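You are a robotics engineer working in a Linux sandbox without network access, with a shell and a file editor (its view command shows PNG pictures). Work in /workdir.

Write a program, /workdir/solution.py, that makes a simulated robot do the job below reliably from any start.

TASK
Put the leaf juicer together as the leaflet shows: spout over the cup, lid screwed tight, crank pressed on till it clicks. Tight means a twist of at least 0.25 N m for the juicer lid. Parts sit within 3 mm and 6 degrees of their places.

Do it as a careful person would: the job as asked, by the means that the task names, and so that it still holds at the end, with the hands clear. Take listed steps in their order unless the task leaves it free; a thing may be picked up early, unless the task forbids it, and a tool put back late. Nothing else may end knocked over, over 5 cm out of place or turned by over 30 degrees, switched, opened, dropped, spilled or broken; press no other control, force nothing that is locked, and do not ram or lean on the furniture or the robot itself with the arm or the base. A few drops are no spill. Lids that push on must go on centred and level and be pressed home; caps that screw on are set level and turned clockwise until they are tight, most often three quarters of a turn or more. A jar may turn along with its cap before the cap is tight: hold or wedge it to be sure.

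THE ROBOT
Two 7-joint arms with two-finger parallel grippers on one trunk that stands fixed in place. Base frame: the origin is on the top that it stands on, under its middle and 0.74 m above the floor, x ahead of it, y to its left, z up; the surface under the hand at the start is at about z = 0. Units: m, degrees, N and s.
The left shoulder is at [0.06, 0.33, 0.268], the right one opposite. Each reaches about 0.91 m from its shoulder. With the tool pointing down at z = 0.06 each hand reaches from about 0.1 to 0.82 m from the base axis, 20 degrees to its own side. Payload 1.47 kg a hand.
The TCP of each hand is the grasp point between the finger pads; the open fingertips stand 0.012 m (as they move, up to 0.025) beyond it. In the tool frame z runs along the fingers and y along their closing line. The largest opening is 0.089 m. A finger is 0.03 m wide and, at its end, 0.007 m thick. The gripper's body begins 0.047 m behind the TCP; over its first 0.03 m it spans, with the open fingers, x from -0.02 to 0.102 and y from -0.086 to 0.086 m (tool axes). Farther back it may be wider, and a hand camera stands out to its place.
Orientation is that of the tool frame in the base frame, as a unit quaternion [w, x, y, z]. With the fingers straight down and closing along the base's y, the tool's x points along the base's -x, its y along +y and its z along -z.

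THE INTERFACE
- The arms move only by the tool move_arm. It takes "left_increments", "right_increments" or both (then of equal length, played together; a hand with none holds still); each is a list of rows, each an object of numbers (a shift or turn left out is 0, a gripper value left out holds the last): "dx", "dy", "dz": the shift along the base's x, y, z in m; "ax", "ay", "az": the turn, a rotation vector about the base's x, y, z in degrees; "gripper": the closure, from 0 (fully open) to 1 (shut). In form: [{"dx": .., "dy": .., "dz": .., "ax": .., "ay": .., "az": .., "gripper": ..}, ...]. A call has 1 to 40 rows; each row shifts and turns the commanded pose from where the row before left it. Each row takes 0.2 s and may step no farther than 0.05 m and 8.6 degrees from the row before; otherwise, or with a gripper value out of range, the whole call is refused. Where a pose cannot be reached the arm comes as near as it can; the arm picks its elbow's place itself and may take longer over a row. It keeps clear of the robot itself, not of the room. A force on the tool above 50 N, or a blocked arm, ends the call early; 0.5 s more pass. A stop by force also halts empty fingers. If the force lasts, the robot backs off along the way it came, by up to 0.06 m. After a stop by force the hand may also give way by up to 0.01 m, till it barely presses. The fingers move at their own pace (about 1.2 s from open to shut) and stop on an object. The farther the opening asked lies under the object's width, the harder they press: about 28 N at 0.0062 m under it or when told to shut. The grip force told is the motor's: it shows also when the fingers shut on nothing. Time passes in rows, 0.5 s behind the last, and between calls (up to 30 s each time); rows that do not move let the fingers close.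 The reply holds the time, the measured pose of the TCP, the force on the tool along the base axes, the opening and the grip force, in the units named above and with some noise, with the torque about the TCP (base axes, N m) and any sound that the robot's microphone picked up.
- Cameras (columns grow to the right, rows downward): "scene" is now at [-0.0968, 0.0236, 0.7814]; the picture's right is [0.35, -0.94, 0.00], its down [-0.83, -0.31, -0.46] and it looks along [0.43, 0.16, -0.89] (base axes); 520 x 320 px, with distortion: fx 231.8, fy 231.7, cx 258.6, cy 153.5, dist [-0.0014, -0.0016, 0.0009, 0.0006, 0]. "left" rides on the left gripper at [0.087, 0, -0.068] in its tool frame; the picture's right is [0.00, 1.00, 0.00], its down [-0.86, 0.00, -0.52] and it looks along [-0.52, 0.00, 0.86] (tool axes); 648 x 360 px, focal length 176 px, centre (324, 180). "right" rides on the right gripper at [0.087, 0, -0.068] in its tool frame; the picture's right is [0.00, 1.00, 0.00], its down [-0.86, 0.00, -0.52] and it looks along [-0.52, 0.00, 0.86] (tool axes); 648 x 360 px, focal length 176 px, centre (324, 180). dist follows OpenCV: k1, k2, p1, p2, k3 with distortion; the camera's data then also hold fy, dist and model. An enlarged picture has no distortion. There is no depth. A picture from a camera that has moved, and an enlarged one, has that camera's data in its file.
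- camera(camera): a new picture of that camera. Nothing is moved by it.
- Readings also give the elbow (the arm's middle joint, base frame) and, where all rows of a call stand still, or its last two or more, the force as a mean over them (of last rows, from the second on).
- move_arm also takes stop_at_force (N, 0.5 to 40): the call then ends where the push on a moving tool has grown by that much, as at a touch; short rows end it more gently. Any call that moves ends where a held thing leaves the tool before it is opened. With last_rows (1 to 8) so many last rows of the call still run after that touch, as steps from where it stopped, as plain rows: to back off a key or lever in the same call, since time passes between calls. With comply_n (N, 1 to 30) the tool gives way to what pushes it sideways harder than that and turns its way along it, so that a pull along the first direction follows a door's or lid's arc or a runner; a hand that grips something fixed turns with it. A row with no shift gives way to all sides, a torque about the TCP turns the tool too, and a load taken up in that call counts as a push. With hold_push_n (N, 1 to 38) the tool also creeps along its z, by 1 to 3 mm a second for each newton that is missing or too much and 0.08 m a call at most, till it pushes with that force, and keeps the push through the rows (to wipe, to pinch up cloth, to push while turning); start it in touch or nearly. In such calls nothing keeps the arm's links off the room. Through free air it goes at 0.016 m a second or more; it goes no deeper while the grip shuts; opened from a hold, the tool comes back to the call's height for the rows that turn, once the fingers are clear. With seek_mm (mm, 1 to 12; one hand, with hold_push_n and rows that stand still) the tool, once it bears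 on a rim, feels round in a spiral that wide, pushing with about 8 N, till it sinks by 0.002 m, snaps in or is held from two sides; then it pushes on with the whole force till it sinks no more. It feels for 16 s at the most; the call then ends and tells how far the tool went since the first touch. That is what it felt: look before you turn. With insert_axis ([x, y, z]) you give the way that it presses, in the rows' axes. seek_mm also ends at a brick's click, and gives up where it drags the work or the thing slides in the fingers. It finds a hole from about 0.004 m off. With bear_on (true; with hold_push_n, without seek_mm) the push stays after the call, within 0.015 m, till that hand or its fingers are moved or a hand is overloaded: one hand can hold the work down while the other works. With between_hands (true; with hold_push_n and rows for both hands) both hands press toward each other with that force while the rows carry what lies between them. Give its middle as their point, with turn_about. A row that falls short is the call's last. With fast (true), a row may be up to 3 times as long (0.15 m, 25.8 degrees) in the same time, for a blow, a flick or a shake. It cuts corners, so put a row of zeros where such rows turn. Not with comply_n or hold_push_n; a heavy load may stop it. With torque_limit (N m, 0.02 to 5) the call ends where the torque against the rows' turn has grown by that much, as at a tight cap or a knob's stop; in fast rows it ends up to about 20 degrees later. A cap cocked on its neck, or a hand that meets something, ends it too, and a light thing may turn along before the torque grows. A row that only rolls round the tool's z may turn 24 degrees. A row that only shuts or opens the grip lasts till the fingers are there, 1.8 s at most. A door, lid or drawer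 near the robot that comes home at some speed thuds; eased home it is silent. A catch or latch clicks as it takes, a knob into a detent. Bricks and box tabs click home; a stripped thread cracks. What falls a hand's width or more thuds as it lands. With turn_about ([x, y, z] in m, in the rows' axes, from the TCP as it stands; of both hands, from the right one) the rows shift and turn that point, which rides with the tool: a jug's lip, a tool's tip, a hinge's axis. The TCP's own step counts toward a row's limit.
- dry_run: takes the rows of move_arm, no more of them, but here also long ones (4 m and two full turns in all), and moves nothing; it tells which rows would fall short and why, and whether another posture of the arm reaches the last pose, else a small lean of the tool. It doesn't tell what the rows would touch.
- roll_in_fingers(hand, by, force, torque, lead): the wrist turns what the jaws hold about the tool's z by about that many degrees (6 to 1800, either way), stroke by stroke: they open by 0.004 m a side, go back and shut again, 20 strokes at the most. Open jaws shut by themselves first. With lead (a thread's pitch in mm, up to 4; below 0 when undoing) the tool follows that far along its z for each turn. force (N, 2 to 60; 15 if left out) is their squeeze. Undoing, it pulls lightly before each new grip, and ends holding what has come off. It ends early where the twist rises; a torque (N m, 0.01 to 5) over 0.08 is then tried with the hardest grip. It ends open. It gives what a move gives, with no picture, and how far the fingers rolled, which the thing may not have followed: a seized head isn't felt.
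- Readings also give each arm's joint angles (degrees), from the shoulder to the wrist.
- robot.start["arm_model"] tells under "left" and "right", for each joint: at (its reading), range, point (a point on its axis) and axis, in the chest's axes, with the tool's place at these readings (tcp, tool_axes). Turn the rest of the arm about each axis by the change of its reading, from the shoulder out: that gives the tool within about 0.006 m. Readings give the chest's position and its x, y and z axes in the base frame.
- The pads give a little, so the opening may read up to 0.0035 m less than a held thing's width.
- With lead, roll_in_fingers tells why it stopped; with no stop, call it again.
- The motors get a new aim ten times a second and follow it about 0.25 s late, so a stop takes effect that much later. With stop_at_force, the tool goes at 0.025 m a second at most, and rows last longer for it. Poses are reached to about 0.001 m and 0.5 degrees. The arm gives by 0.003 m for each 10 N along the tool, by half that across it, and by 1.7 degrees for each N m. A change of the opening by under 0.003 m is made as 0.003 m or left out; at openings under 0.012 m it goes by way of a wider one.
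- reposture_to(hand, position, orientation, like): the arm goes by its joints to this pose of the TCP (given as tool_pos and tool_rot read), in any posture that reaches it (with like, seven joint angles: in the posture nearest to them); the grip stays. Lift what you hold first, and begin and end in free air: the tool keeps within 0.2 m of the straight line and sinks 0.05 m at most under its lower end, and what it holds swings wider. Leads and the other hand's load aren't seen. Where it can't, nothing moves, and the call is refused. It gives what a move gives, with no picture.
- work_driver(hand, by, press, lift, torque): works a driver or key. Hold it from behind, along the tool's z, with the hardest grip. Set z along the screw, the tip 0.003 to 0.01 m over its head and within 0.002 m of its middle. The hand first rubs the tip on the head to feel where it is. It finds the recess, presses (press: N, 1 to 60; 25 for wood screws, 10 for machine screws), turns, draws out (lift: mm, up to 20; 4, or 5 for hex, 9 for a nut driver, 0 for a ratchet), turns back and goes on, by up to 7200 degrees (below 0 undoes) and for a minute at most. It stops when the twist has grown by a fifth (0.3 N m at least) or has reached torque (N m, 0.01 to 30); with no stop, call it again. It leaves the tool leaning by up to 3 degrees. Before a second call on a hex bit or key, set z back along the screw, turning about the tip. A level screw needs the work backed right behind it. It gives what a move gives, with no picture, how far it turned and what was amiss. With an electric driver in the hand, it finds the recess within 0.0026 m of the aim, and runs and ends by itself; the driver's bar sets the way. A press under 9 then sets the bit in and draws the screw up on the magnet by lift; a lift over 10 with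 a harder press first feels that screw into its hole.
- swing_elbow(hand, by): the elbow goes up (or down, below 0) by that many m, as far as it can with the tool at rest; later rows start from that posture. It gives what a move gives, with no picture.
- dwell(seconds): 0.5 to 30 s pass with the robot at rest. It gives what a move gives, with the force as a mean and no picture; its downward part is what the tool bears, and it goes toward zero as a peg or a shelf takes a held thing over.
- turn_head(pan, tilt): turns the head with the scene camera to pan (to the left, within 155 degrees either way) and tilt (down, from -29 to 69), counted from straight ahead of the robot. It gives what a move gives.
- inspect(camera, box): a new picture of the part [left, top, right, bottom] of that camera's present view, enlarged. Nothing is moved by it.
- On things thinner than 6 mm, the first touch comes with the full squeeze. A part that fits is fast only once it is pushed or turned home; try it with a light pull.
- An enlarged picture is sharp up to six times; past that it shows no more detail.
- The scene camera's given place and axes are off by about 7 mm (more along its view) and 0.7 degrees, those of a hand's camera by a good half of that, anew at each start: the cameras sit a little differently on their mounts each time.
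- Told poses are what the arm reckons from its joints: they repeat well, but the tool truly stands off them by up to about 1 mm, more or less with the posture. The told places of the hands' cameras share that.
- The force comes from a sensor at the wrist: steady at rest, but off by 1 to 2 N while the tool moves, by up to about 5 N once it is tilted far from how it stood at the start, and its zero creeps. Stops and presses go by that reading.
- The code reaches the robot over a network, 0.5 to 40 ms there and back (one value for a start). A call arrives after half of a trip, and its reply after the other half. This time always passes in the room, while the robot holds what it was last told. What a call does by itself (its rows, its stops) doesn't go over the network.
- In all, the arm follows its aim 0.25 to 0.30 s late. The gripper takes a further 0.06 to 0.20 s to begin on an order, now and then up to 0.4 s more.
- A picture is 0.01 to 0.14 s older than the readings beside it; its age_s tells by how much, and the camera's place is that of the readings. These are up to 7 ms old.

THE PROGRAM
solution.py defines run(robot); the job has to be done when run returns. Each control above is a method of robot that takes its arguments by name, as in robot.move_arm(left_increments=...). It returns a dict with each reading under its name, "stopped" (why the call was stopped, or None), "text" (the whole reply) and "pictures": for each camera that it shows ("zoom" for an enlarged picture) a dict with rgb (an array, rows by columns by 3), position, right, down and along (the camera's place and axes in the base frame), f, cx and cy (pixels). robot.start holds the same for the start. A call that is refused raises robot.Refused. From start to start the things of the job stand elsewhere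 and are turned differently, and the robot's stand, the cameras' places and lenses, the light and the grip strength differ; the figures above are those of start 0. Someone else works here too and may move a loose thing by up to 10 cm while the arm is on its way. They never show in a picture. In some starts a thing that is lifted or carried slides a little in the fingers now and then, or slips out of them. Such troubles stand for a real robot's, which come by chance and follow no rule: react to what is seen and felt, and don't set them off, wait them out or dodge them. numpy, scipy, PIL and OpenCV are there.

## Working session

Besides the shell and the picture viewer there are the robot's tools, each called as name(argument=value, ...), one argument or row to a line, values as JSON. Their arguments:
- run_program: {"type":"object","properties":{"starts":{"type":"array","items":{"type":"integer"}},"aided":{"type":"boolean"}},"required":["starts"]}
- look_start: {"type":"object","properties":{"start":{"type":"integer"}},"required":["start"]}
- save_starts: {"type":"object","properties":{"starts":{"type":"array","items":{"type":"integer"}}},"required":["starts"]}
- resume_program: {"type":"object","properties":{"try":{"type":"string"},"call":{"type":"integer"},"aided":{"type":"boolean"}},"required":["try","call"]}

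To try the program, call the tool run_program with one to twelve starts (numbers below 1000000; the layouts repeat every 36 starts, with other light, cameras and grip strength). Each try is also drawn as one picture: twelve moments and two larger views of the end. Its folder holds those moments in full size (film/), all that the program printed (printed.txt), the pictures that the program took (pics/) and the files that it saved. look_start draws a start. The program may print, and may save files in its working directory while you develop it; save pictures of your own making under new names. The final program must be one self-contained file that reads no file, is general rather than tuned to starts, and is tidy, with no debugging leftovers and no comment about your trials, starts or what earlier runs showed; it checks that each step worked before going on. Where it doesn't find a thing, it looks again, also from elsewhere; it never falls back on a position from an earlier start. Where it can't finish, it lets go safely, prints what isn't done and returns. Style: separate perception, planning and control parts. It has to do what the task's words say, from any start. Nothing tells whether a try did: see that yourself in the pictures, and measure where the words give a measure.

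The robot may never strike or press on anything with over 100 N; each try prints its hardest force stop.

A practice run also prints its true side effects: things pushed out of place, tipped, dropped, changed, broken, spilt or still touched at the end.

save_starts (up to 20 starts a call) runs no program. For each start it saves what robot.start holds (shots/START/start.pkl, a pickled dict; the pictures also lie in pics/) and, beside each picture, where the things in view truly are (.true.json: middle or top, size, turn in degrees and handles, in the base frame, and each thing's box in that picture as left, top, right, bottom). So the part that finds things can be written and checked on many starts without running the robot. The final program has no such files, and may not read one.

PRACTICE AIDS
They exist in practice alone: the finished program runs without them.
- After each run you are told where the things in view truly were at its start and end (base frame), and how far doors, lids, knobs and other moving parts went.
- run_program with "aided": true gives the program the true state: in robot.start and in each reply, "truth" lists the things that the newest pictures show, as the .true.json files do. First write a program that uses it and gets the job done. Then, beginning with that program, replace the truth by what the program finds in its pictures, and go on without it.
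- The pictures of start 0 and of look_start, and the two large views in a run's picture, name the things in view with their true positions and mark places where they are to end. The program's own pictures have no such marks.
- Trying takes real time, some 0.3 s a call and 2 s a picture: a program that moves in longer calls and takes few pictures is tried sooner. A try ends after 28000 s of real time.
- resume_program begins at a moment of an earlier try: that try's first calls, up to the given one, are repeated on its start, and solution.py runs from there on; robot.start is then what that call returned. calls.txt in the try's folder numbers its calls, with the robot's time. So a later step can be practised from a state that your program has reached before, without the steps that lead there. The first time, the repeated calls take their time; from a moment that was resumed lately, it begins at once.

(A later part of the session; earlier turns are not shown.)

run_program(
  starts=[0,1,3,4,5,6,7,8],
)

```text
start 0: the program ran to its end; ended at 156 s after 143 calls; force stops 0; side effects: none; picture: runs/019_start0/film.png
truly, at the start (base frame, m): juice cup middle [0.521, 0.388, 0.026], turned -133.0 degrees; foam sieve middle [0.701, 0.464, 0.012], turned 28.0 degrees; spouted bowl middle [0.221, 0.184, 0.035], turned 116.0 degrees; strainer basket middle [0.056, 0.203, 0.031], turned -150.0 degrees; seal ring middle [0.44, 0.123, 0.005], turned 13.0 degrees; juicer auger middle [0.332, 0.36, 0.053], turned 9.0 degrees; juicer lid middle [0.425, 0.509, 0.022], turned -156.0 degrees; juicer crank middle [0.563, 0.178, 0.011], turned -4.0 degrees; juicer leaflet middle [0.221, 0.594, 0.133], turned 34.0 degrees
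truly, at the end (base frame, m): juice cup middle [0.427, 0.269, 0.038], turned 155.0 degrees; foam sieve middle [0.427, 0.268, 0.062], turned 8.0 degrees; spouted bowl middle [0.174, 0.308, 0.035], turned -71.0 degrees; strainer basket middle [0.056, 0.203, 0.031], turned -150.0 degrees; seal ring middle [0.44, 0.123, 0.005], turned 13.0 degrees; juicer auger middle [0.332, 0.36, 0.053], turned 9.0 degrees; juicer lid middle [0.425, 0.509, 0.022], turned -156.0 degrees; juicer crank middle [0.563, 0.178, 0.011], turned -4.0 degrees; juicer leaflet middle [0.221, 0.594, 0.133], turned 34.0 degrees
[137] Trouble: the bowl slipped out of the fingers.
[143] Trouble: neither hand can bring the bowl to its place.
[143] Trouble: neither hand can bring the bowl to its place.
[143] Trouble: neither hand can bring the bowl to its place.
[143] Trouble: neither hand can bring the bowl to its place.
[143] Trouble: neither hand can bring the bowl to its place.
[143] Trouble: neither hand can bring the bowl to its place.
[143] Trouble: neither hand can bring the bowl to its place.
[143] Giving up: neither hand can bring the bowl to its place. Not fitted: bowl, basket, seal ring, auger, lid, crank.
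[143] cpu 32.3

start 1: the program ran to its end; ended at 39 s after 45 calls; force stops 0; side effects: none; picture: runs/019_start1/film.png
truly, at the start (base frame, m): juice cup middle [0.168, -0.45, 0.026], turned -176.0 degrees; foam sieve middle [0.394, -0.396, 0.012], turned 148.0 degrees; spouted bowl middle [0.171, -0.214, 0.035], turned -64.0 degrees; strainer basket middle [0.177, -0.033, 0.031], turned -22.0 degrees; seal ring middle [0.204, 0.165, 0.005], turned -83.0 degrees; juicer auger middle [0.406, -0.148, 0.053], turned 13.0 degrees; juicer lid middle [0.262, -0.661, 0.022], turned 85.0 degrees; juicer crank middle [0.401, -0.604, 0.011], turned 121.0 degrees; juicer leaflet middle [0.631, -0.343, 0.133], turned -93.0 degrees
truly, at the end (base frame, m): juice cup middle [0.168, -0.45, 0.026], turned -176.0 degrees; foam sieve middle [0.394, -0.396, 0.012], turned 148.0 degrees; spouted bowl middle [0.171, -0.214, 0.035], turned -64.0 degrees; strainer basket middle [0.177, -0.033, 0.031], turned -22.0 degrees; seal ring middle [0.204, 0.165, 0.005], turned -83.0 degrees; juicer auger middle [0.406, -0.148, 0.053], turned 13.0 degrees; juicer lid middle [0.262, -0.661, 0.022], turned 85.0 degrees; juicer crank middle [0.401, -0.604, 0.011], turned 121.0 degrees; juicer leaflet middle [0.631, -0.343, 0.133], turned -93.0 degrees
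[45] Trouble: neither hand can bring the cup to its place.
[45] Trouble: neither hand can bring the cup to its place.
[45] Trouble: neither hand can bring the cup to its place.
[45] Trouble: neither hand can bring the cup to its place.
[45] Trouble: neither hand can bring the cup to its place.
[45] Trouble: neither hand can bring the cup to its place.
[45] Trouble: neither hand can bring the cup to its place.
[45] Giving up: neither hand can bring the cup to its place. Not fitted: cup, sieve, bowl, basket, seal ring, auger, lid, crank.
[45] cpu 106.1

start 3: the program ran to its end; ended at 577 s after 410 calls; force stops 0; side effects: none; picture: runs/019_start3/film.png
truly, at the start (base frame, m): juice cup middle [0.313, -0.181, 0.026], turned -119.0 degrees; foam sieve middle [0.304, -0.288, 0.012], turned 7.0 degrees; spouted bowl middle [0.177, -0.092, 0.035], turned 123.0 degrees; strainer basket middle [0.22, 0.027, 0.031], turned -137.0 degrees; seal ring middle [0.118, 0.189, 0.005], turned 131.0 degrees; juicer auger middle [0.228, 0.19, 0.053], turned 140.0 degrees; juicer lid middle [0.244, -0.511, 0.022], turned 157.0 degrees; juicer crank middle [0.194, -0.686, 0.011], turned -117.0 degrees; juicer leaflet middle [0.529, -0.234, 0.133], turned -82.0 degrees
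truly, at the end (base frame, m): juice cup middle [0.188, -0.292, 0.038], turned 136.0 degrees; foam sieve middle [0.189, -0.292, 0.062], turned 39.0 degrees; spouted bowl middle [0.188, -0.241, 0.113], turned -90.0 degrees; strainer basket middle [0.188, -0.225, 0.127], turned -148.0 degrees; seal ring middle [0.187, -0.225, 0.153], turned -159.0 degrees; juicer auger middle [0.188, -0.226, 0.152], turned 114.0 degrees; juicer lid middle [0.188, -0.225, 0.157], turned -175.0 degrees; juicer crank middle [0.188, -0.26, 0.211], turned -90.0 degrees; juicer leaflet middle [0.529, -0.234, 0.133], turned -82.0 degrees
[238] Trouble: the auger slipped out of the fingers.
[409] The juicer is put together.
[410] cpu 36.9

start 4: the program ran to its end; ended at 144 s after 126 calls; force stops 0; side effects: none; picture: runs/019_start4/film.png
truly, at the start (base frame, m): juice cup middle [0.641, -0.305, 0.026], turned -85.0 degrees; foam sieve middle [0.435, -0.543, 0.012], turned -51.0 degrees; spouted bowl middle [0.386, -0.112, 0.035], turned -61.0 degrees; strainer basket middle [0.263, 0.009, 0.031], turned 113.0 degrees; seal ring middle [0.017, 0.145, 0.005], turned 0.0 degrees; juicer auger middle [0.092, 0.021, 0.053], turned -64.0 degrees; juicer lid middle [0.496, -0.152, 0.022], turned 63.0 degrees; juicer crank middle [0.445, -0.368, 0.011], turned 44.0 degrees; juicer leaflet middle [0.59, 0.022, 0.133], turned -48.0 degrees
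truly, at the end (base frame, m): juice cup middle [0.339, -0.284, 0.038], turned -3.0 degrees; foam sieve middle [0.46, -0.448, 0.012], turned 32.0 degrees; spouted bowl middle [0.386, -0.112, 0.035], turned -61.0 degrees; strainer basket middle [0.263, 0.009, 0.031], turned 113.0 degrees; seal ring middle [0.017, 0.145, 0.005], turned 0.0 degrees; juicer auger middle [0.092, 0.021, 0.053], turned -64.0 degrees; juicer lid middle [0.496, -0.152, 0.022], turned 63.0 degrees; juicer crank middle [0.445, -0.368, 0.011], turned 44.0 degrees
[96] Trouble: the sieve slipped out of the fingers.
[120] Trouble: the sieve slipped out of the fingers.
[126] Trouble: neither hand can bring the sieve to its place.
[126] Trouble: neither hand can bring the sieve to its place.
[126] Trouble: neither hand can bring the sieve to its place.
[126] Trouble: neither hand can bring the sieve to its place.
[126] Trouble: neither hand can bring the sieve to its place.
[126] Trouble: neither hand can bring the sieve to its place.
[126] Giving up: neither hand can bring the sieve to its place. Not fitted: sieve, bowl, basket, seal ring, auger, lid, crank.
[126] cpu 14.7

start 5: the program ran to its end; ended at 961 s after 622 calls; force stops 0; side effects: none; picture: runs/019_start5/film.png
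truly, at the start (base frame, m): juice cup middle [0.093, -0.074, 0.026], turned -159.0 degrees; foam sieve middle [0.03, 0.105, 0.012], turned -71.0 degrees; spouted bowl middle [0.269, -0.179, 0.035], turned 68.0 degrees; strainer basket middle [0.513, -0.088, 0.031], turned 157.0 degrees; seal ring middle [0.368, -0.117, 0.005], turned -23.0 degrees; juicer auger middle [0.378, 0.046, 0.053], turned 78.0 degrees; juicer lid middle [0.109, 0.183, 0.022], turned -130.0 degrees; juicer crank middle [-0.044, 0.254, 0.011], turned 138.0 degrees
truly, at the end (base frame, m): juice cup middle [0.155, 0.073, 0.038], turned -156.0 degrees; foam sieve middle [0.03, 0.105, 0.012], turned -71.0 degrees; spouted bowl middle [0.269, -0.179, 0.035], turned 68.0 degrees; strainer basket middle [0.513, -0.088, 0.031], turned 157.0 degrees; seal ring middle [0.368, -0.117, 0.005], turned -23.0 degrees; juicer auger middle [0.378, 0.046, 0.053], turned 78.0 degrees; juicer lid middle [0.109, 0.183, 0.022], turned -130.0 degrees; juicer crank middle [-0.044, 0.254, 0.011], turned 138.0 degrees; juicer leaflet middle [-0.161, -0.11, 0.133], turned 127.0 degrees
[189] Trouble: no hand came to rest over the sieve.
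[261] Trouble: no hand came to rest over the sieve.
[335] Trouble: no hand came to rest over the sieve.
[406] Trouble: no hand came to rest over the sieve.
[476] Trouble: no hand came to rest over the sieve.
[549] Trouble: no hand came to rest over the sieve.
[621] Trouble: no hand came to rest over the sieve.
[621] Giving up: no hand came to rest over the sieve. Not fitted: sieve, bowl, basket, seal ring, auger, lid, crank.
[622] cpu 116.8

start 6: the program ran to its end; ended at 645 s after 532 calls; force stops 0; side effects: none; picture: runs/019_start6/film.png
truly, at the start (base frame, m): juice cup middle [0.264, -0.458, 0.026], turned -82.0 degrees; foam sieve middle [0.379, -0.416, 0.012], turned 23.0 degrees; spouted bowl middle [0.442, -0.202, 0.035], turned 87.0 degrees; strainer basket middle [0.07, 0.066, 0.031], turned -150.0 degrees; seal ring middle [0.261, 0.077, 0.005], turned 109.0 degrees; juicer auger middle [0.138, -0.077, 0.053], turned 31.0 degrees; juicer lid middle [0.555, -0.25, 0.022], turned 1.0 degrees; juicer crank middle [0.343, -0.574, 0.011], turned 123.0 degrees; juicer leaflet middle [0.563, -0.003, 0.133], turned -41.0 degrees
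truly, at the end (base frame, m): juice cup middle [0.34, -0.284, 0.038], turned 50.0 degrees; foam sieve middle [0.34, -0.284, 0.062], turned 50.0 degrees; spouted bowl middle [0.304, -0.25, 0.113], turned -45.0 degrees; juicer auger middle [0.292, -0.239, 0.152], turned 33.0 degrees; juicer lid middle [0.292, -0.238, 0.157], turned 3.0 degrees; juicer crank middle [0.478, -0.204, 0.021], turned -150.0 degrees; juicer leaflet middle [0.563, -0.003, 0.133], turned -41.0 degrees
[303] Trouble: the crank isn't where it was.
[343] Trouble: the crank wasn't found.
[354] Trouble: the crank isn't where it was.
[386] Trouble: the crank isn't where it was.
[444] Trouble: the crank isn't where it was.
[455] Trouble: the crank isn't where it was.
[466] Trouble: the crank isn't where it was.
[477] Trouble: the crank isn't where it was.
[488] Trouble: the crank isn't where it was.
[499] Trouble: the crank isn't where it was.
[510] Trouble: the crank isn't where it was.
[521] Trouble: the crank isn't where it was.
[532] Trouble: the crank isn't where it was.
[532] Giving up: the crank isn't where it was. Not fitted: crank.
[532] cpu 64.3

start 7: the program ran to its end; ended at 524 s after 402 calls; force stops 0; side effects: none; picture: runs/019_start7/film.png
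truly, at the start (base frame, m): juice cup middle [0.334, -0.466, 0.026], turned 103.0 degrees; foam sieve middle [0.47, -0.239, 0.012], turned 48.0 degrees; spouted bowl middle [0.15, -0.197, 0.035], turned -68.0 degrees; strainer basket middle [0.242, -0.033, 0.031], turned -53.0 degrees; seal ring middle [0.135, 0.126, 0.005], turned -60.0 degrees; juicer auger middle [0.348, -0.1, 0.053], turned -80.0 degrees; juicer lid middle [0.685, -0.558, 0.022], turned -150.0 degrees; juicer crank middle [0.547, -0.467, 0.011], turned 92.0 degrees; juicer leaflet middle [0.616, -0.039, 0.133], turned -28.0 degrees
truly, at the end (base frame, m): juice cup middle [0.339, -0.285, 0.038], turned -128.0 degrees; foam sieve middle [0.34, -0.284, 0.062], turned 54.0 degrees; spouted bowl middle [0.303, -0.249, 0.113], turned -45.0 degrees; strainer basket middle [0.292, -0.238, 0.127], turned -65.0 degrees; seal ring middle [0.293, -0.238, 0.153], turned -50.0 degrees; juicer auger middle [0.293, -0.237, 0.152], turned -96.0 degrees; juicer lid middle [0.292, -0.238, 0.157], turned -123.0 degrees; juicer crank middle [0.316, -0.261, 0.211], turned -46.0 degrees; juicer leaflet middle [0.616, -0.039, 0.133], turned -28.0 degrees
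[160] Trouble: the basket isn't under the hand.
[246] Trouble: the auger isn't where it was.
[360] Trouble: the crank slipped out of the fingers.
[401] The juicer is put together.
[402] cpu 38.3

start 8: the program ran to its end; ended at 176 s after 160 calls; force stops 0; side effects: none; picture: runs/019_start8/film.png
truly, at the start (base frame, m): juice cup middle [0.269, -0.122, 0.026], turned -29.0 degrees; foam sieve middle [-0.027, 0.159, 0.012], turned -90.0 degrees; spouted bowl middle [0.361, 0.148, 0.035], turned 50.0 degrees; strainer basket middle [0.376, 0.413, 0.031], turned -72.0 degrees; seal ring middle [0.467, 0.397, 0.005], turned 37.0 degrees; juicer auger middle [0.472, 0.289, 0.053], turned 102.0 degrees; juicer lid middle [0.214, 0.077, 0.022], turned -72.0 degrees; juicer crank middle [0.077, -0.076, 0.011], turned -125.0 degrees; juicer leaflet middle [0.563, 0.023, 0.133], turned -128.0 degrees
truly, at the end (base frame, m): juice cup middle [-0.128, -0.287, 0.026], turned -153.0 degrees; foam sieve middle [-0.027, 0.159, 0.012], turned -90.0 degrees; spouted bowl middle [0.361, 0.149, 0.035], turned 49.0 degrees; strainer basket middle [0.376, 0.413, 0.031], turned -72.0 degrees; seal ring middle [0.467, 0.397, 0.005], turned 37.0 degrees; juicer auger middle [0.472, 0.289, 0.053], turned 102.0 degrees; juicer lid middle [0.214, 0.077, 0.022], turned -72.0 degrees; juicer crank middle [0.077, -0.076, 0.011], turned -125.0 degrees; juicer leaflet middle [0.563, 0.023, 0.133], turned -128.0 degrees
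[59] Trouble: the cup slipped out of the fingers.
[101] Trouble: the cup wasn't found.
[141] Trouble: the cup wasn't found.
[160] Trouble: neither hand can bring the cup to its place.
[160] Trouble: neither hand can bring the cup to its place.
[160] Trouble: neither hand can bring the cup to its place.
[160] Trouble: neither hand can bring the cup to its place.
[160] Trouble: neither hand can bring the cup to its place.
[160] Giving up: neither hand can bring the cup to its place. Not fitted: cup, sieve, bowl, basket, seal ring, auger, lid, crank.
[160] cpu 24.8
```

```bash
cd /workdir && for s in 0 1; do echo == $s; cut -c1-200 runs/019_start$s/trace.txt | grep -v '^\[[0-9]*\]   load' | head -60; done; cat dev/show.py; ls runs/019_start0
```

```text
== 0
[6] calib left True [ 3.7  1.  -4.5 -4.6  5.1  4.1]
[13] calib right True [ 0.   2.7 -0.8 -1.2 -3.6 -4. ]
[28] leaflet None table [342.9 295.3  -0. ] yaw 40 tilt 0.0
[30]   go left 1 [-30. -34.   0. 126.  -0.  88. -65.] off 0
[32] leaflet [278.2 512.1   2.2] yaw 35 tilt 27.8 table [342.9 295.3  -0. ] yaw 40 tilt 0.0
[36] confirm scene base True [395.  224.1   0. ] yaw 45 tilt 0.0 (0.72 0.59 v1.0) (0.49 0.25 v1.0)
[37] confirm scene lid True [452.4 524.5   0. ] yaw -155 tilt 0.0 (0.60 0.76 v1.0) (0.54 0.55 v1.0) (0.51 0.53 v1.0)
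[38] confirm scene sieve True [741.6 475.5   0. ] yaw -152 tilt 0.0 (0.58 0.55 v1.0)
[39] confirm scene seal ring True [460.4 123.3   0. ] yaw -171 tilt 0.0 (0.54 0.69 v1.0)
[40] confirm scene auger True [351.7 368.8   0. ] yaw -144 tilt 0.0 (0.75 0.50 v1.0)
[41] confirm scene bowl True [238.9 171.8   0. ] yaw 116 tilt 0.0 (0.69 0.59 v1.0) (0.61 0.42 v1.0) (0.58 0.38 v1.0)
[42] confirm scene cup True [551.2 398.5   0. ] yaw -151 tilt 0.0 (0.59 0.72 v1.0)
[43] confirm scene basket True [ 62.6 209.2   0. ] yaw -133 tilt 0.0 (0.70 0.76 v1.0)
[44] confirm scene crank True [563.4 202.8  11. ] yaw -5 tilt 90.0 (0.61 0.32 v1.0)
[44] plan cup left pitch 0 seat cost 0.7 (0.0 0.0) 0.1s
[46]   go left 1 [ -8.   6.   0. 114.  -0.  60. -69.] off 5
[49] confirm left cup True [520.  389.6   0. ] yaw -46 tilt 0.0 (0.51 0.62 v1.0)
[50] confirm left lid True [423.9 509.3   0. ] yaw -157 tilt 0.0 (0.82 0.75 v1.0) (0.64 0.56 v1.0) (0.69 0.56 v1.0)
[51] confirm left sieve True [701.9 464.2   0. ] yaw -128 tilt 0.0 (0.89 0.71 v1.0)
[51] plan cup left pitch 0 seat cost 0.3 (0.0 0.0) 0.1s
[53]   go left 1 [ -7.   0.   0. 121.  -0.  59. -68.] off 5
[56] confirm left cup True [520.7 389.1   0. ] yaw -63 tilt 0.0 (0.48 0.64 v1.0)
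[56] plan cup left pitch 0 seat cost 0.2 (0.0 0.0) 0.1s
[58]   go left 1 [ -7.   0.   0. 121.  -0.  59. -70.] off 5
[64]   locate cup agr 0.62 v1.0 d [ 1.  -1.5  0.5] [-0.1  0.   0. ] [521.7 387.6   0.5] yaw -63 tilt 0.1
[71]   go right 1 [  50.   -7.    0.  103.   -0.   84. -135.] off 4
[72]   go left 1 [   9.  -14.    0.  136.   -0.   58. -126.] off 1
[74]   locate base agr 0.92 v1.0 d [-15.4  -3.3  -0.7] [ 0.1 -0.  -0.2] [379.6 220.8  -0.7] yaw 45 tilt 0.1
[79]   locate base agr 0.76 v0.4 d [-0.3  0.1  0.1] [ 0. -0.  0.] [379.3 220.9   0.1] yaw 45 tilt 0.0
[81]   touched 4.7 above target [427.1 268.4  12.7] yaw -135 tilt 0.1
[86]   locate cup agr 0.68 v0.9 d [0.5 0.6 0.4] [ 0.3 -0.1  0. ] [427.  268.7  12.4] yaw -135 tilt 0.3
[86]   locate cup agr 0.70 v0.7 d [ 2.6  1.1 -0.9] [ 0.5 -1.9  0. ] [429.1 269.2  11.1] yaw -135 tilt 2.0
[86] plan sieve left pitch 0 seat cost 1.4 (0.0 0.0) 0.1s
[88]   go left 1 [ -12.   40.    0.   65.   -0.   75. -124.] off 1
[91] confirm left sieve True [701.3 463.6   0. ] yaw -115 tilt 0.0 (0.85 0.67 v1.0)
[91] plan sieve left pitch 0 seat cost 0.5 (0.0 0.0) 0.1s
[93]   go left 1 [ -12.   40.    0.   66.   -0.   74. -127.] off 0
[99]   locate sieve agr 0.84 v1.0 d [-0.1 -0.4  0.3] [ 0.1 -0.  -0. ] [701.2 463.2   0.3] yaw -115 tilt 0.1
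[106]   go left 1 [  10.  -17.    0.  140.   -0.   57. -125.] off 1
[112]   locate base agr 0.84 v0.3 d [ 0.1 -0.1 -0.1] [ 0.  -0.   0.1] [379.4 220.8  -0.1] yaw 45 tilt 0.0
[114]   touched 4.5 above target [427.1 267.5  50.5] yaw -135 tilt 0.0
[119]   locate sieve agr 0.77 v1.0 d [ 0.7 -0.7  0.1] [-0.1  0.   0. ] [427.2 267.3  50.1] yaw -135 tilt 0.1
[119]   locate sieve agr 0.83 v1.0 d [ 0.4 -0.9  0.7] [-0.4  0.1  0. ] [426.9 267.1  50.7] yaw -135 tilt 0.4
[119] plan bowl right pitch 0 seat cost 0.5 (0.0 0.0) 0.1s
[121]   go left 1 [ -10.   -7.    0.  103.   -0.   84. -135.] off 1
[122]   go right 1 [  70.   12.    0.  102.   -0.   66. -136.] off 0
[125] confirm right bowl True [225.4 168.8   0. ] yaw 119 tilt 0.0 (0.72 0.67 v1.0) (0.71 0.53 v1.0) (0.68 0.52 v1.0)
[125] plan bowl right pitch 0 seat cost 0.3 (0.0 0.0) 0.1s
[127]   go right 1 [  72.   11.    0.  104.   -0.   66. -138.] off 1
[133]   locate bowl agr 0.76 v1.0 d [1.3 0.4 0.4] [-0.2  0.3 -2.9] [226.7 169.2   0.4] yaw 116 tilt 0.4
[137]    reply move_arm {} ["right joints allow a turn about the tool's z of: [310.0, -40.0]", 'heard: thud', 'stopped in row 9 (right hand): the held thing left the tool; the commanded pose is now th
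[137] !! Trouble: the bowl slipped out of the fingers.
[140]   go right 1 [  70.   -7.    0.  103.   -0.   84. -135.] off 4
[143] confirm right bowl True [166.8 321.1  70. ] yaw -71 tilt 180.0 (0.69 0.65 v1.0) (0.45 0.50 v1.0) (0.58 0.54 v1.0)
[143] !! Trouble: neither hand can bring the bowl to its place.
[143] !! Trouble: neither hand can bring the bowl to its place.
[143] !! Trouble: neither hand can bring the bowl to its place.
[143] !! Trouble: neither hand can bring the bowl to its place.
[143] !! Trouble: neither hand can bring the bowl to its place.
[143] !! Trouble: neither hand can bring the bowl to its place.
== 1
[6] calib left True [-5.4 -3.6 -3.   0.  -2.8 -2.1]
[13] calib right True [ 0.9  2.4 -9.  -0.2 -3.4 -0.2]
[28] leaflet [ 545.3 -340.7    2.2] yaw -93 tilt 27.8 table [ 367.5 -306.4    0. ] yaw -90 tilt 0.0
[29] confirm scene base True [ 242.1 -281.5    0. ] yaw -91 tilt 0.0 (0.65 0.32 v0.5)
[30] confirm scene sieve True [ 401.7 -405.7    0. ] yaw 144 tilt 0.0 (0.86 0.68 v1.0)
[31] confirm scene seal ring True [215.7 156.    0. ] yaw -149 tilt 0.0 (0.99 0.86 v1.0)
[32] confirm scene auger True [ 412.9 -156.9    0. ] yaw 167 tilt 0.0 (0.79 0.57 v1.0)
[33] confirm scene bowl True [ 172.6 -207.3    0. ] yaw -64 tilt 0.0 (0.84 0.55 v1.0) (0.77 0.48 v1.0) (0.66 0.39 v1.0)
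[34] confirm scene basket True [185.8 -40.6   0. ] yaw 179 tilt 0.0 (0.83 0.73 v1.0)
[35] confirm scene crank False [ 114.2 -956.4   11. ] (0.30 0.17 v0.7)
[36] confirm scene crank False [ 349.5 -496.6   11. ] (0.23 0.10 v0.8) (0.21 0.08 v0.8)
[37] confirm left crank False [ 554.1 -355.5   11. ] (0.41 0.22 v0.7) (0.41 0.21 v0.7) (0.44 0.22 v0.7)
[38] confirm right lid True [ 260.4 -661.4    0. ] yaw 85 tilt 0.0 (0.78 0.84 v1.0) (0.57 0.63 v1.0) (0.58 0.66 v1.0)
[39] confirm right cup False [ 166.5 -449.8   26. ] (0.48 0.20 v0.4)
[40] confirm right crank True [ 399.3 -644.    11. ] yaw 121 tilt 90.0 (0.66 0.50 v1.0)
[42]   go right 1 [-50. -52.   0. 135.  -0.  97. 135.] off 1
[45] confirm right cup True [ 167.1 -450.9    0. ] yaw -154 tilt 0.0 (0.54 0.57 v1.0)
[45] !! Trouble: neither hand can bring the cup to its place.
[45] !! Trouble: neither hand can bring the cup to its place.
[45] !! Trouble: neither hand can bring the cup to its place.
[45] !! Trouble: neither hand can bring the cup to its place.
[45] !! Trouble: neither hand can bring the cup to its place.
[45] !! Trouble: neither hand can bring the cup to its place.
[45] !! Trouble: neither hand can bring the cup to its place.
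[45] !! Giving up: neither hand can bring the cup to its place. Not fitted: cup, sieve, bowl, basket, seal ring, auger, lid, crank.
[45] !! cpu 106.1
# show.py run calls... : montage of the pictures of these calls
exec(open('/workdir/dev/lib.py').read())
R=rec(sys.argv[1]); ims=[]
for n in map(int,sys.argv[2:]):
    for c,p in R[n][2]['pictures'].items():
        im=np.ascontiguousarray(p['rgb'][:,:,::-1]); im=cv2.resize(im,(648,360)); cv2.putText(im,f'{n} {R[n][0]} {c}',(5,15),0,0.5,(0,0,255),1); ims.append(im)
mont(ims,2 if len(ims)<7 else 3,'tmp/m.png',1 if len(ims)<7 else 0.8)
calls.txt
film
film.png
pics
printed.txt
rec.pkl
solution.py
trace.txt
```

View /workdir/runs/019_start0/film.png

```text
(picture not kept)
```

```bash
cd /workdir && for s in 4 8; do echo == $s; cut -c1-330 runs/019_start$s/trace.txt | grep -v '^\[[0-9]*\]   load' | tail -n +12 | uniq | head -60; done; grep -h "left the tool" runs/*/trace.txt | sed 's/.*heard/heard/' | cut -c1-200
```

```text
== 4
[37] confirm left sieve True [ 431.9 -547.7    0. ] yaw 96 tilt 0.0 (0.92 0.63 v1.0)
[38] confirm left crank True [ 405.1 -378.8   11. ] yaw 44 tilt 90.0 (0.75 0.35 v1.0)
[40]   go right 1 [-70.  -7.   0. 103.  -0.  84. 135.] off 1
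[41]   go left 1 [ 90.  -7.   0. 103.  -0.  84. 135.] off 8
[44] confirm left auger True [92.1 23.2  0. ] yaw -70 tilt 0.0 (0.89 0.54 v1.0)
[44] plan cup right pitch 0 seat cost 1.4 (0.0 0.2) 0.1s
[46]   go left 1 [ 70.  -7.   0. 103.  -0.  84. 135.] off 1
[47]   go right 1 [  3.  23.   0.  91.   0.  66. 129.] off 0
[50] confirm right cup True [ 640.8 -304.4    0. ] yaw -127 tilt 0.0 (0.59 0.57 v1.0)
[50] plan cup right pitch 0 seat cost 0.7 (0.0 0.2) 0.1s
[52]   go right 1 [  3.  23.   0.  91.   0.  66. 130.] off 1
[58]   locate cup agr 0.62 v1.0 d [ 0.1 -0.7  0.2] [0.  0.1 0. ] [ 640.9 -305.1    0.2] yaw -127 tilt 0.1
[65]   go right 1 [  9. -38.   0. 154.  -0.  64.  54.] off 1
[67]   locate base agr 0.90 v0.6 d [ 3.1  3.1 -0.3] [ 0.  -0.  -0.1] [ 291.8 -236.8   -0.3] yaw -45 tilt 0.0
[72]   locate base agr 0.78 v0.4 d [ 0.1 -0.7  0.1] [ 0.  -0.1  0.1] [ 291.9 -237.5    0.1] yaw -45 tilt 0.1
[74]   touched 4.2 above target [ 339.2 -283.5   12.2] yaw -45 tilt 0.2
[79]   locate cup agr 0.74 v0.9 d [1.  0.9 0.1] [-0.3 -0.3  0. ] [ 340.  -283.9   12.1] yaw -45 tilt 0.4
[79]   locate cup agr 0.73 v0.9 d [1.1 0.8 0.2] [-0.4 -0.3  0. ] [ 340.  -284.1   12.2] yaw -45 tilt 0.5
[79] plan sieve right pitch 0 seat cost 0.9 (0.0 0.1) 0.1s
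[81]   go right 1 [-30.  -5.   0. 128.  -0.  57.  54.] off 0
[84] confirm right sieve True [ 435.1 -543.3    0. ] yaw -85 tilt 0.0 (0.91 0.67 v1.0)
[84] plan sieve right pitch 0 seat cost 0.4 (0.0 0.1) 0.1s
[86]   go right 1 [-30.  -5.   0. 128.  -0.  57.  55.] off 0
[92]   locate sieve agr 0.82 v1.0 d [-0.4  0.2  0.1] [ 0.  -0.1 -0. ] [ 434.6 -543.2    0.1] yaw -85 tilt 0.1
[96]    reply move_arm {} ["right joints allow a turn about the tool's z of: [120.0, -230.0]", 'stopped in row 9 (right hand): the held thing left the tool; the commanded pose is now the measured one']
[96] !! Trouble: the sieve slipped out of the fingers.
[100]   go right 1 [-30.  -7.   0. 103.  -0.  84.  65.] off 2
[103] confirm right sieve True [ 439.  -542.6    0. ] yaw -92 tilt 0.0 (0.82 0.56 v1.0) (0.93 0.72 v1.0) (0.41 0.31 v1.0)
[103] plan sieve right pitch 0 seat cost 0.6 (0.0 0.1) 0.1s
[105]   go right 1 [-29.  -4.   0. 128.  -0.  57.  62.] off 2
[108] confirm right sieve True [ 437.5 -543.2    0. ] yaw -89 tilt 0.0 (0.91 0.64 v1.0)
[108] plan sieve right pitch 0 seat cost 0.4 (0.0 0.1) 0.1s
[110]   go right 1 [-29.  -5.   0. 128.  -0.  57.  60.] off 2
[116]   locate sieve agr 0.83 v1.0 d [-0.2  0.3  0.1] [-0.1 -0.1 -0. ] [ 437.3 -542.9    0.1] yaw -89 tilt 0.1
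[120]    reply move_arm {} ["right joints allow a turn about the tool's z of: [110.0, -230.0]", 'heard: thud', 'stopped in row 9 (right hand): the held thing left the tool; the commanded pose is now the measured one']
[120] !! Trouble: the sieve slipped out of the fingers.
[123]   go right 1 [-30.  -7.   0. 103.  -0.  84.  65.] off 4
[126] confirm right sieve True [ 461.5 -448.5   24. ] yaw -98 tilt 180.0 (0.83 0.53 v1.0) (0.91 0.79 v1.0) (0.46 0.28 v1.0)
[126] !! Trouble: neither hand can bring the sieve to its place.
[126] !! Giving up: neither hand can bring the sieve to its place. Not fitted: sieve, bowl, basket, seal ring, auger, lid, crank.
[126] !! cpu 14.7
== 8
[37] confirm scene crank True [124.1 -52.3  11. ] yaw -125 tilt 90.0 (0.69 0.63 v1.0)
[38] confirm left basket True [373.7 412.1   0. ] yaw 124 tilt 0.0 (0.75 0.81 v1.0)
[38] plan cup right pitch 0 seat cost 1.2 (0.0 0.0) 0.2s
[40]   go right 1 [  44.  -30.    0.  149.    0.   61. -146.] off 1
[43] confirm right cup True [ 268.1 -123.3    0. ] yaw -178 tilt 0.0 (0.62 0.51 v1.0)
[43] plan cup right pitch 0 seat cost 0.6 (0.1 0.0) 0.1s
[45]   go right 1 [  45.  -34.    0.  152.    0.   63. -153.] off 2
[51]   locate cup agr 0.60 v1.0 d [ 0.4  0.4 -0.1] [-0.2 -0.   0. ] [ 268.5 -123.    -0.1] yaw -178 tilt 0.2
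[58]   go left 1 [-110.   -7.    0.  103.   -0.   84.  135.] off 5
[59]    reply reposture_to {'hand': 'right'} ['heard: thud', 'stopped (right hand): the held thing left the tool; the commanded pose is now the measured one']
[59] !! Trouble: the cup slipped out of the fingers.
[62]   go right 1 [  50.   -7.    0.  103.    0.   84. -135.] off 3
[66]   go right 1 [ 70.  -7.   0. 103.   0.  84. -65.] off 4
[69] confirm right cup False [ 484.3 -170.2   26. ] (0.39 0.22 v0.5) (0.40 0.26 v0.5) (0.42 0.18 v0.5)
[70] confirm right cup False [391.6 -79.3  26. ] (0.40 0.28 v0.7) (0.46 0.23 v0.7) (0.35 0.22 v0.5)
[72]   go right 1 [ 70.  -7.   0. 103.   0.  84. 135.] off 6
[76]   go right 1 [ 70.  23.   0.  64.  -0.  92. 135.] off 1
[80]   go right 1 [70. 23.  0. 64. -0. 92. 65.] off 2
[83] confirm right cup False [ 473.9 -254.2   26. ] 
[85]   go left 1 [-110.   23.    0.   64.   -0.   92.  135.] off 7
[86]   go right 1 [ 70.  23.   0.  64.  -0.  92. -65.] off 2
[89] confirm right cup False [1062.9  497.    26. ] (0.26 0.11 v1.0) (0.26 0.11 v1.0)
[91]   go right 1 [30. 23.  0. 64. -0. 92. 65.] off 0
[94] confirm right cup False [896.8 665.5  26. ] (0.30 0.09 v0.8) (0.30 0.10 v0.9) (0.32 0.10 v0.9)
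[95] confirm right cup False [802.2 747.6  26. ] (0.30 0.10 v1.0)
[97]   go right 1 [ 90. -34.   0. 126.   0.  88. 135.] off 5
[100] confirm right cup False [490.7 875.7  26. ] 
[101] confirm right cup False [511.5 902.8  26. ] 
[101] !! Trouble: the cup wasn't found.
[103]   go right 1 [ 70.  -7.   0. 103.   0.  84. 135.] off 2
[107]   go right 1 [ 50.  -7.   0. 103.   0.  84.  65.] off 1
[110] confirm right cup False [ 467.6 -203.7   26. ] 
[112]   go right 1 [ 70.  23.   0.  64.  -0.  92. 135.] off 1
[116]   go right 1 [70. 23.  0. 64. -0. 92. 65.] off 2
[119] confirm right cup False [ 482.5 -271.2   26. ] 
[121]   go right 1 [30. 23.  0. 64. -0. 92. 65.] off 0
[123]   go left 2 [ 10.  23.   0.  64.  -0.  92. 135.] off 1
[126] confirm left cup False [1098.8  469.5   26. ] (0.15 0.18 v1.0) (0.18 0.17 v1.0)
[127] confirm left cup False [ 299.1 -574.2   26. ] (0.26 0.17 v1.0) (0.23 0.17 v1.0) (0.17 0.11 v0.9)
[129]   go left 1 [-30.  -7.   0. 103.  -0.  84. 135.] off 1
[130]   go right 1 [ 70.  23.   0.  64.  -0.  92. -65.] off 2
[133] confirm right cup False [1065.1  497.    26. ] (0.24 0.14 v1.0) (0.26 0.13 v1.0)
[135]   go right 1 [  50.   -7.    0.  103.    0.   84. -135.] off 1
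[139]   go right 1 [ 90. -34.   0. 126.   0.  88. 135.] off 5
[141] !! Trouble: the cup wasn't found.
[143]   go right 1 [ 70.  -7.   0. 103.   0.  84. 135.] off 1
[147]   go left 1 [ 10. -34.   0. 126.  -0.  88.  -0.] off 0
[151]   go right 1 [ 90.  -7.   0. 103.   0.  84. 135.] off 4
[152]   go left 1 [ 30. -34.   0. 126.  -0.  88.  -0.] off 1
[156]   go right 1 [ 90. -34.   0. 126.   0.  88. 135.] off 5
[157]   go left 1 [  50.   -7.    0.  103.   -0.   84. -135.] off 1
[160] confirm left cup True [407.6 -58.2  26. ] yaw -38 tilt 90.0 (0.76 0.35 v0.7) (0.59 0.31 v0.7) (0.62 0.24 v0.5)
[160] !! Trouble: neither hand can bring the cup to its place.
[160] !! Giving up: neither hand can bring the cup to its place. Not fitted: cup, sieve, bowl, basket, seal ring, auger, lid, crank.
[160] !! cpu 24.8
heard: thud', 'stopped (right hand): the held thing left the tool; the commanded pose is now the measured one']
[295]    reply move_arm {} ["left joints allow a turn about the tool's z of: [230.0, -150.0]", 'stopped in row 7 (left hand): the held thing left the tool; the commanded pose is now the measured one']
heard: thud', 'stopped in row 9 (right hand): the held thing left the tool; the commanded pose is now the measured one']
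heard: thud', 'stopped (right hand): the held thing left the tool; the commanded pose is now the measured one']
heard: thud', 'stopped (left hand): the held thing left the tool; the commanded pose is now the measured one']
[55]    reply move_arm {} ["right joints allow a turn about the tool's z of: [70.0, -360.0]", 'stopped in row 9 (right hand): the held thing left the tool; the commanded pose is now the measured one']
heard: thud', 'stopped in row 9 (right hand): the held thing left the tool; the commanded pose is now the measured one']
[238]    reply move_arm {} ["right joints allow a turn about the tool's z of: [260.0, -100.0]", 'stopped in row 7 (right hand): the held thing left the tool; the commanded pose is now the measured one
[96]    reply move_arm {} ["right joints allow a turn about the tool's z of: [120.0, -230.0]", 'stopped in row 9 (right hand): the held thing left the tool; the commanded pose is now the measured one'
heard: thud', 'stopped in row 9 (right hand): the held thing left the tool; the commanded pose is now the measured one']
[360]    reply move_arm {} ["right joints allow a turn about the tool's z of: [200.0, -180.0]", 'stopped in row 10 (right hand): the held thing left the tool; the commanded pose is now the measured on
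heard: thud', 'stopped (right hand): the held thing left the tool; the commanded pose is now the measured one']
```

View /workdir/runs/019_start8/film.png

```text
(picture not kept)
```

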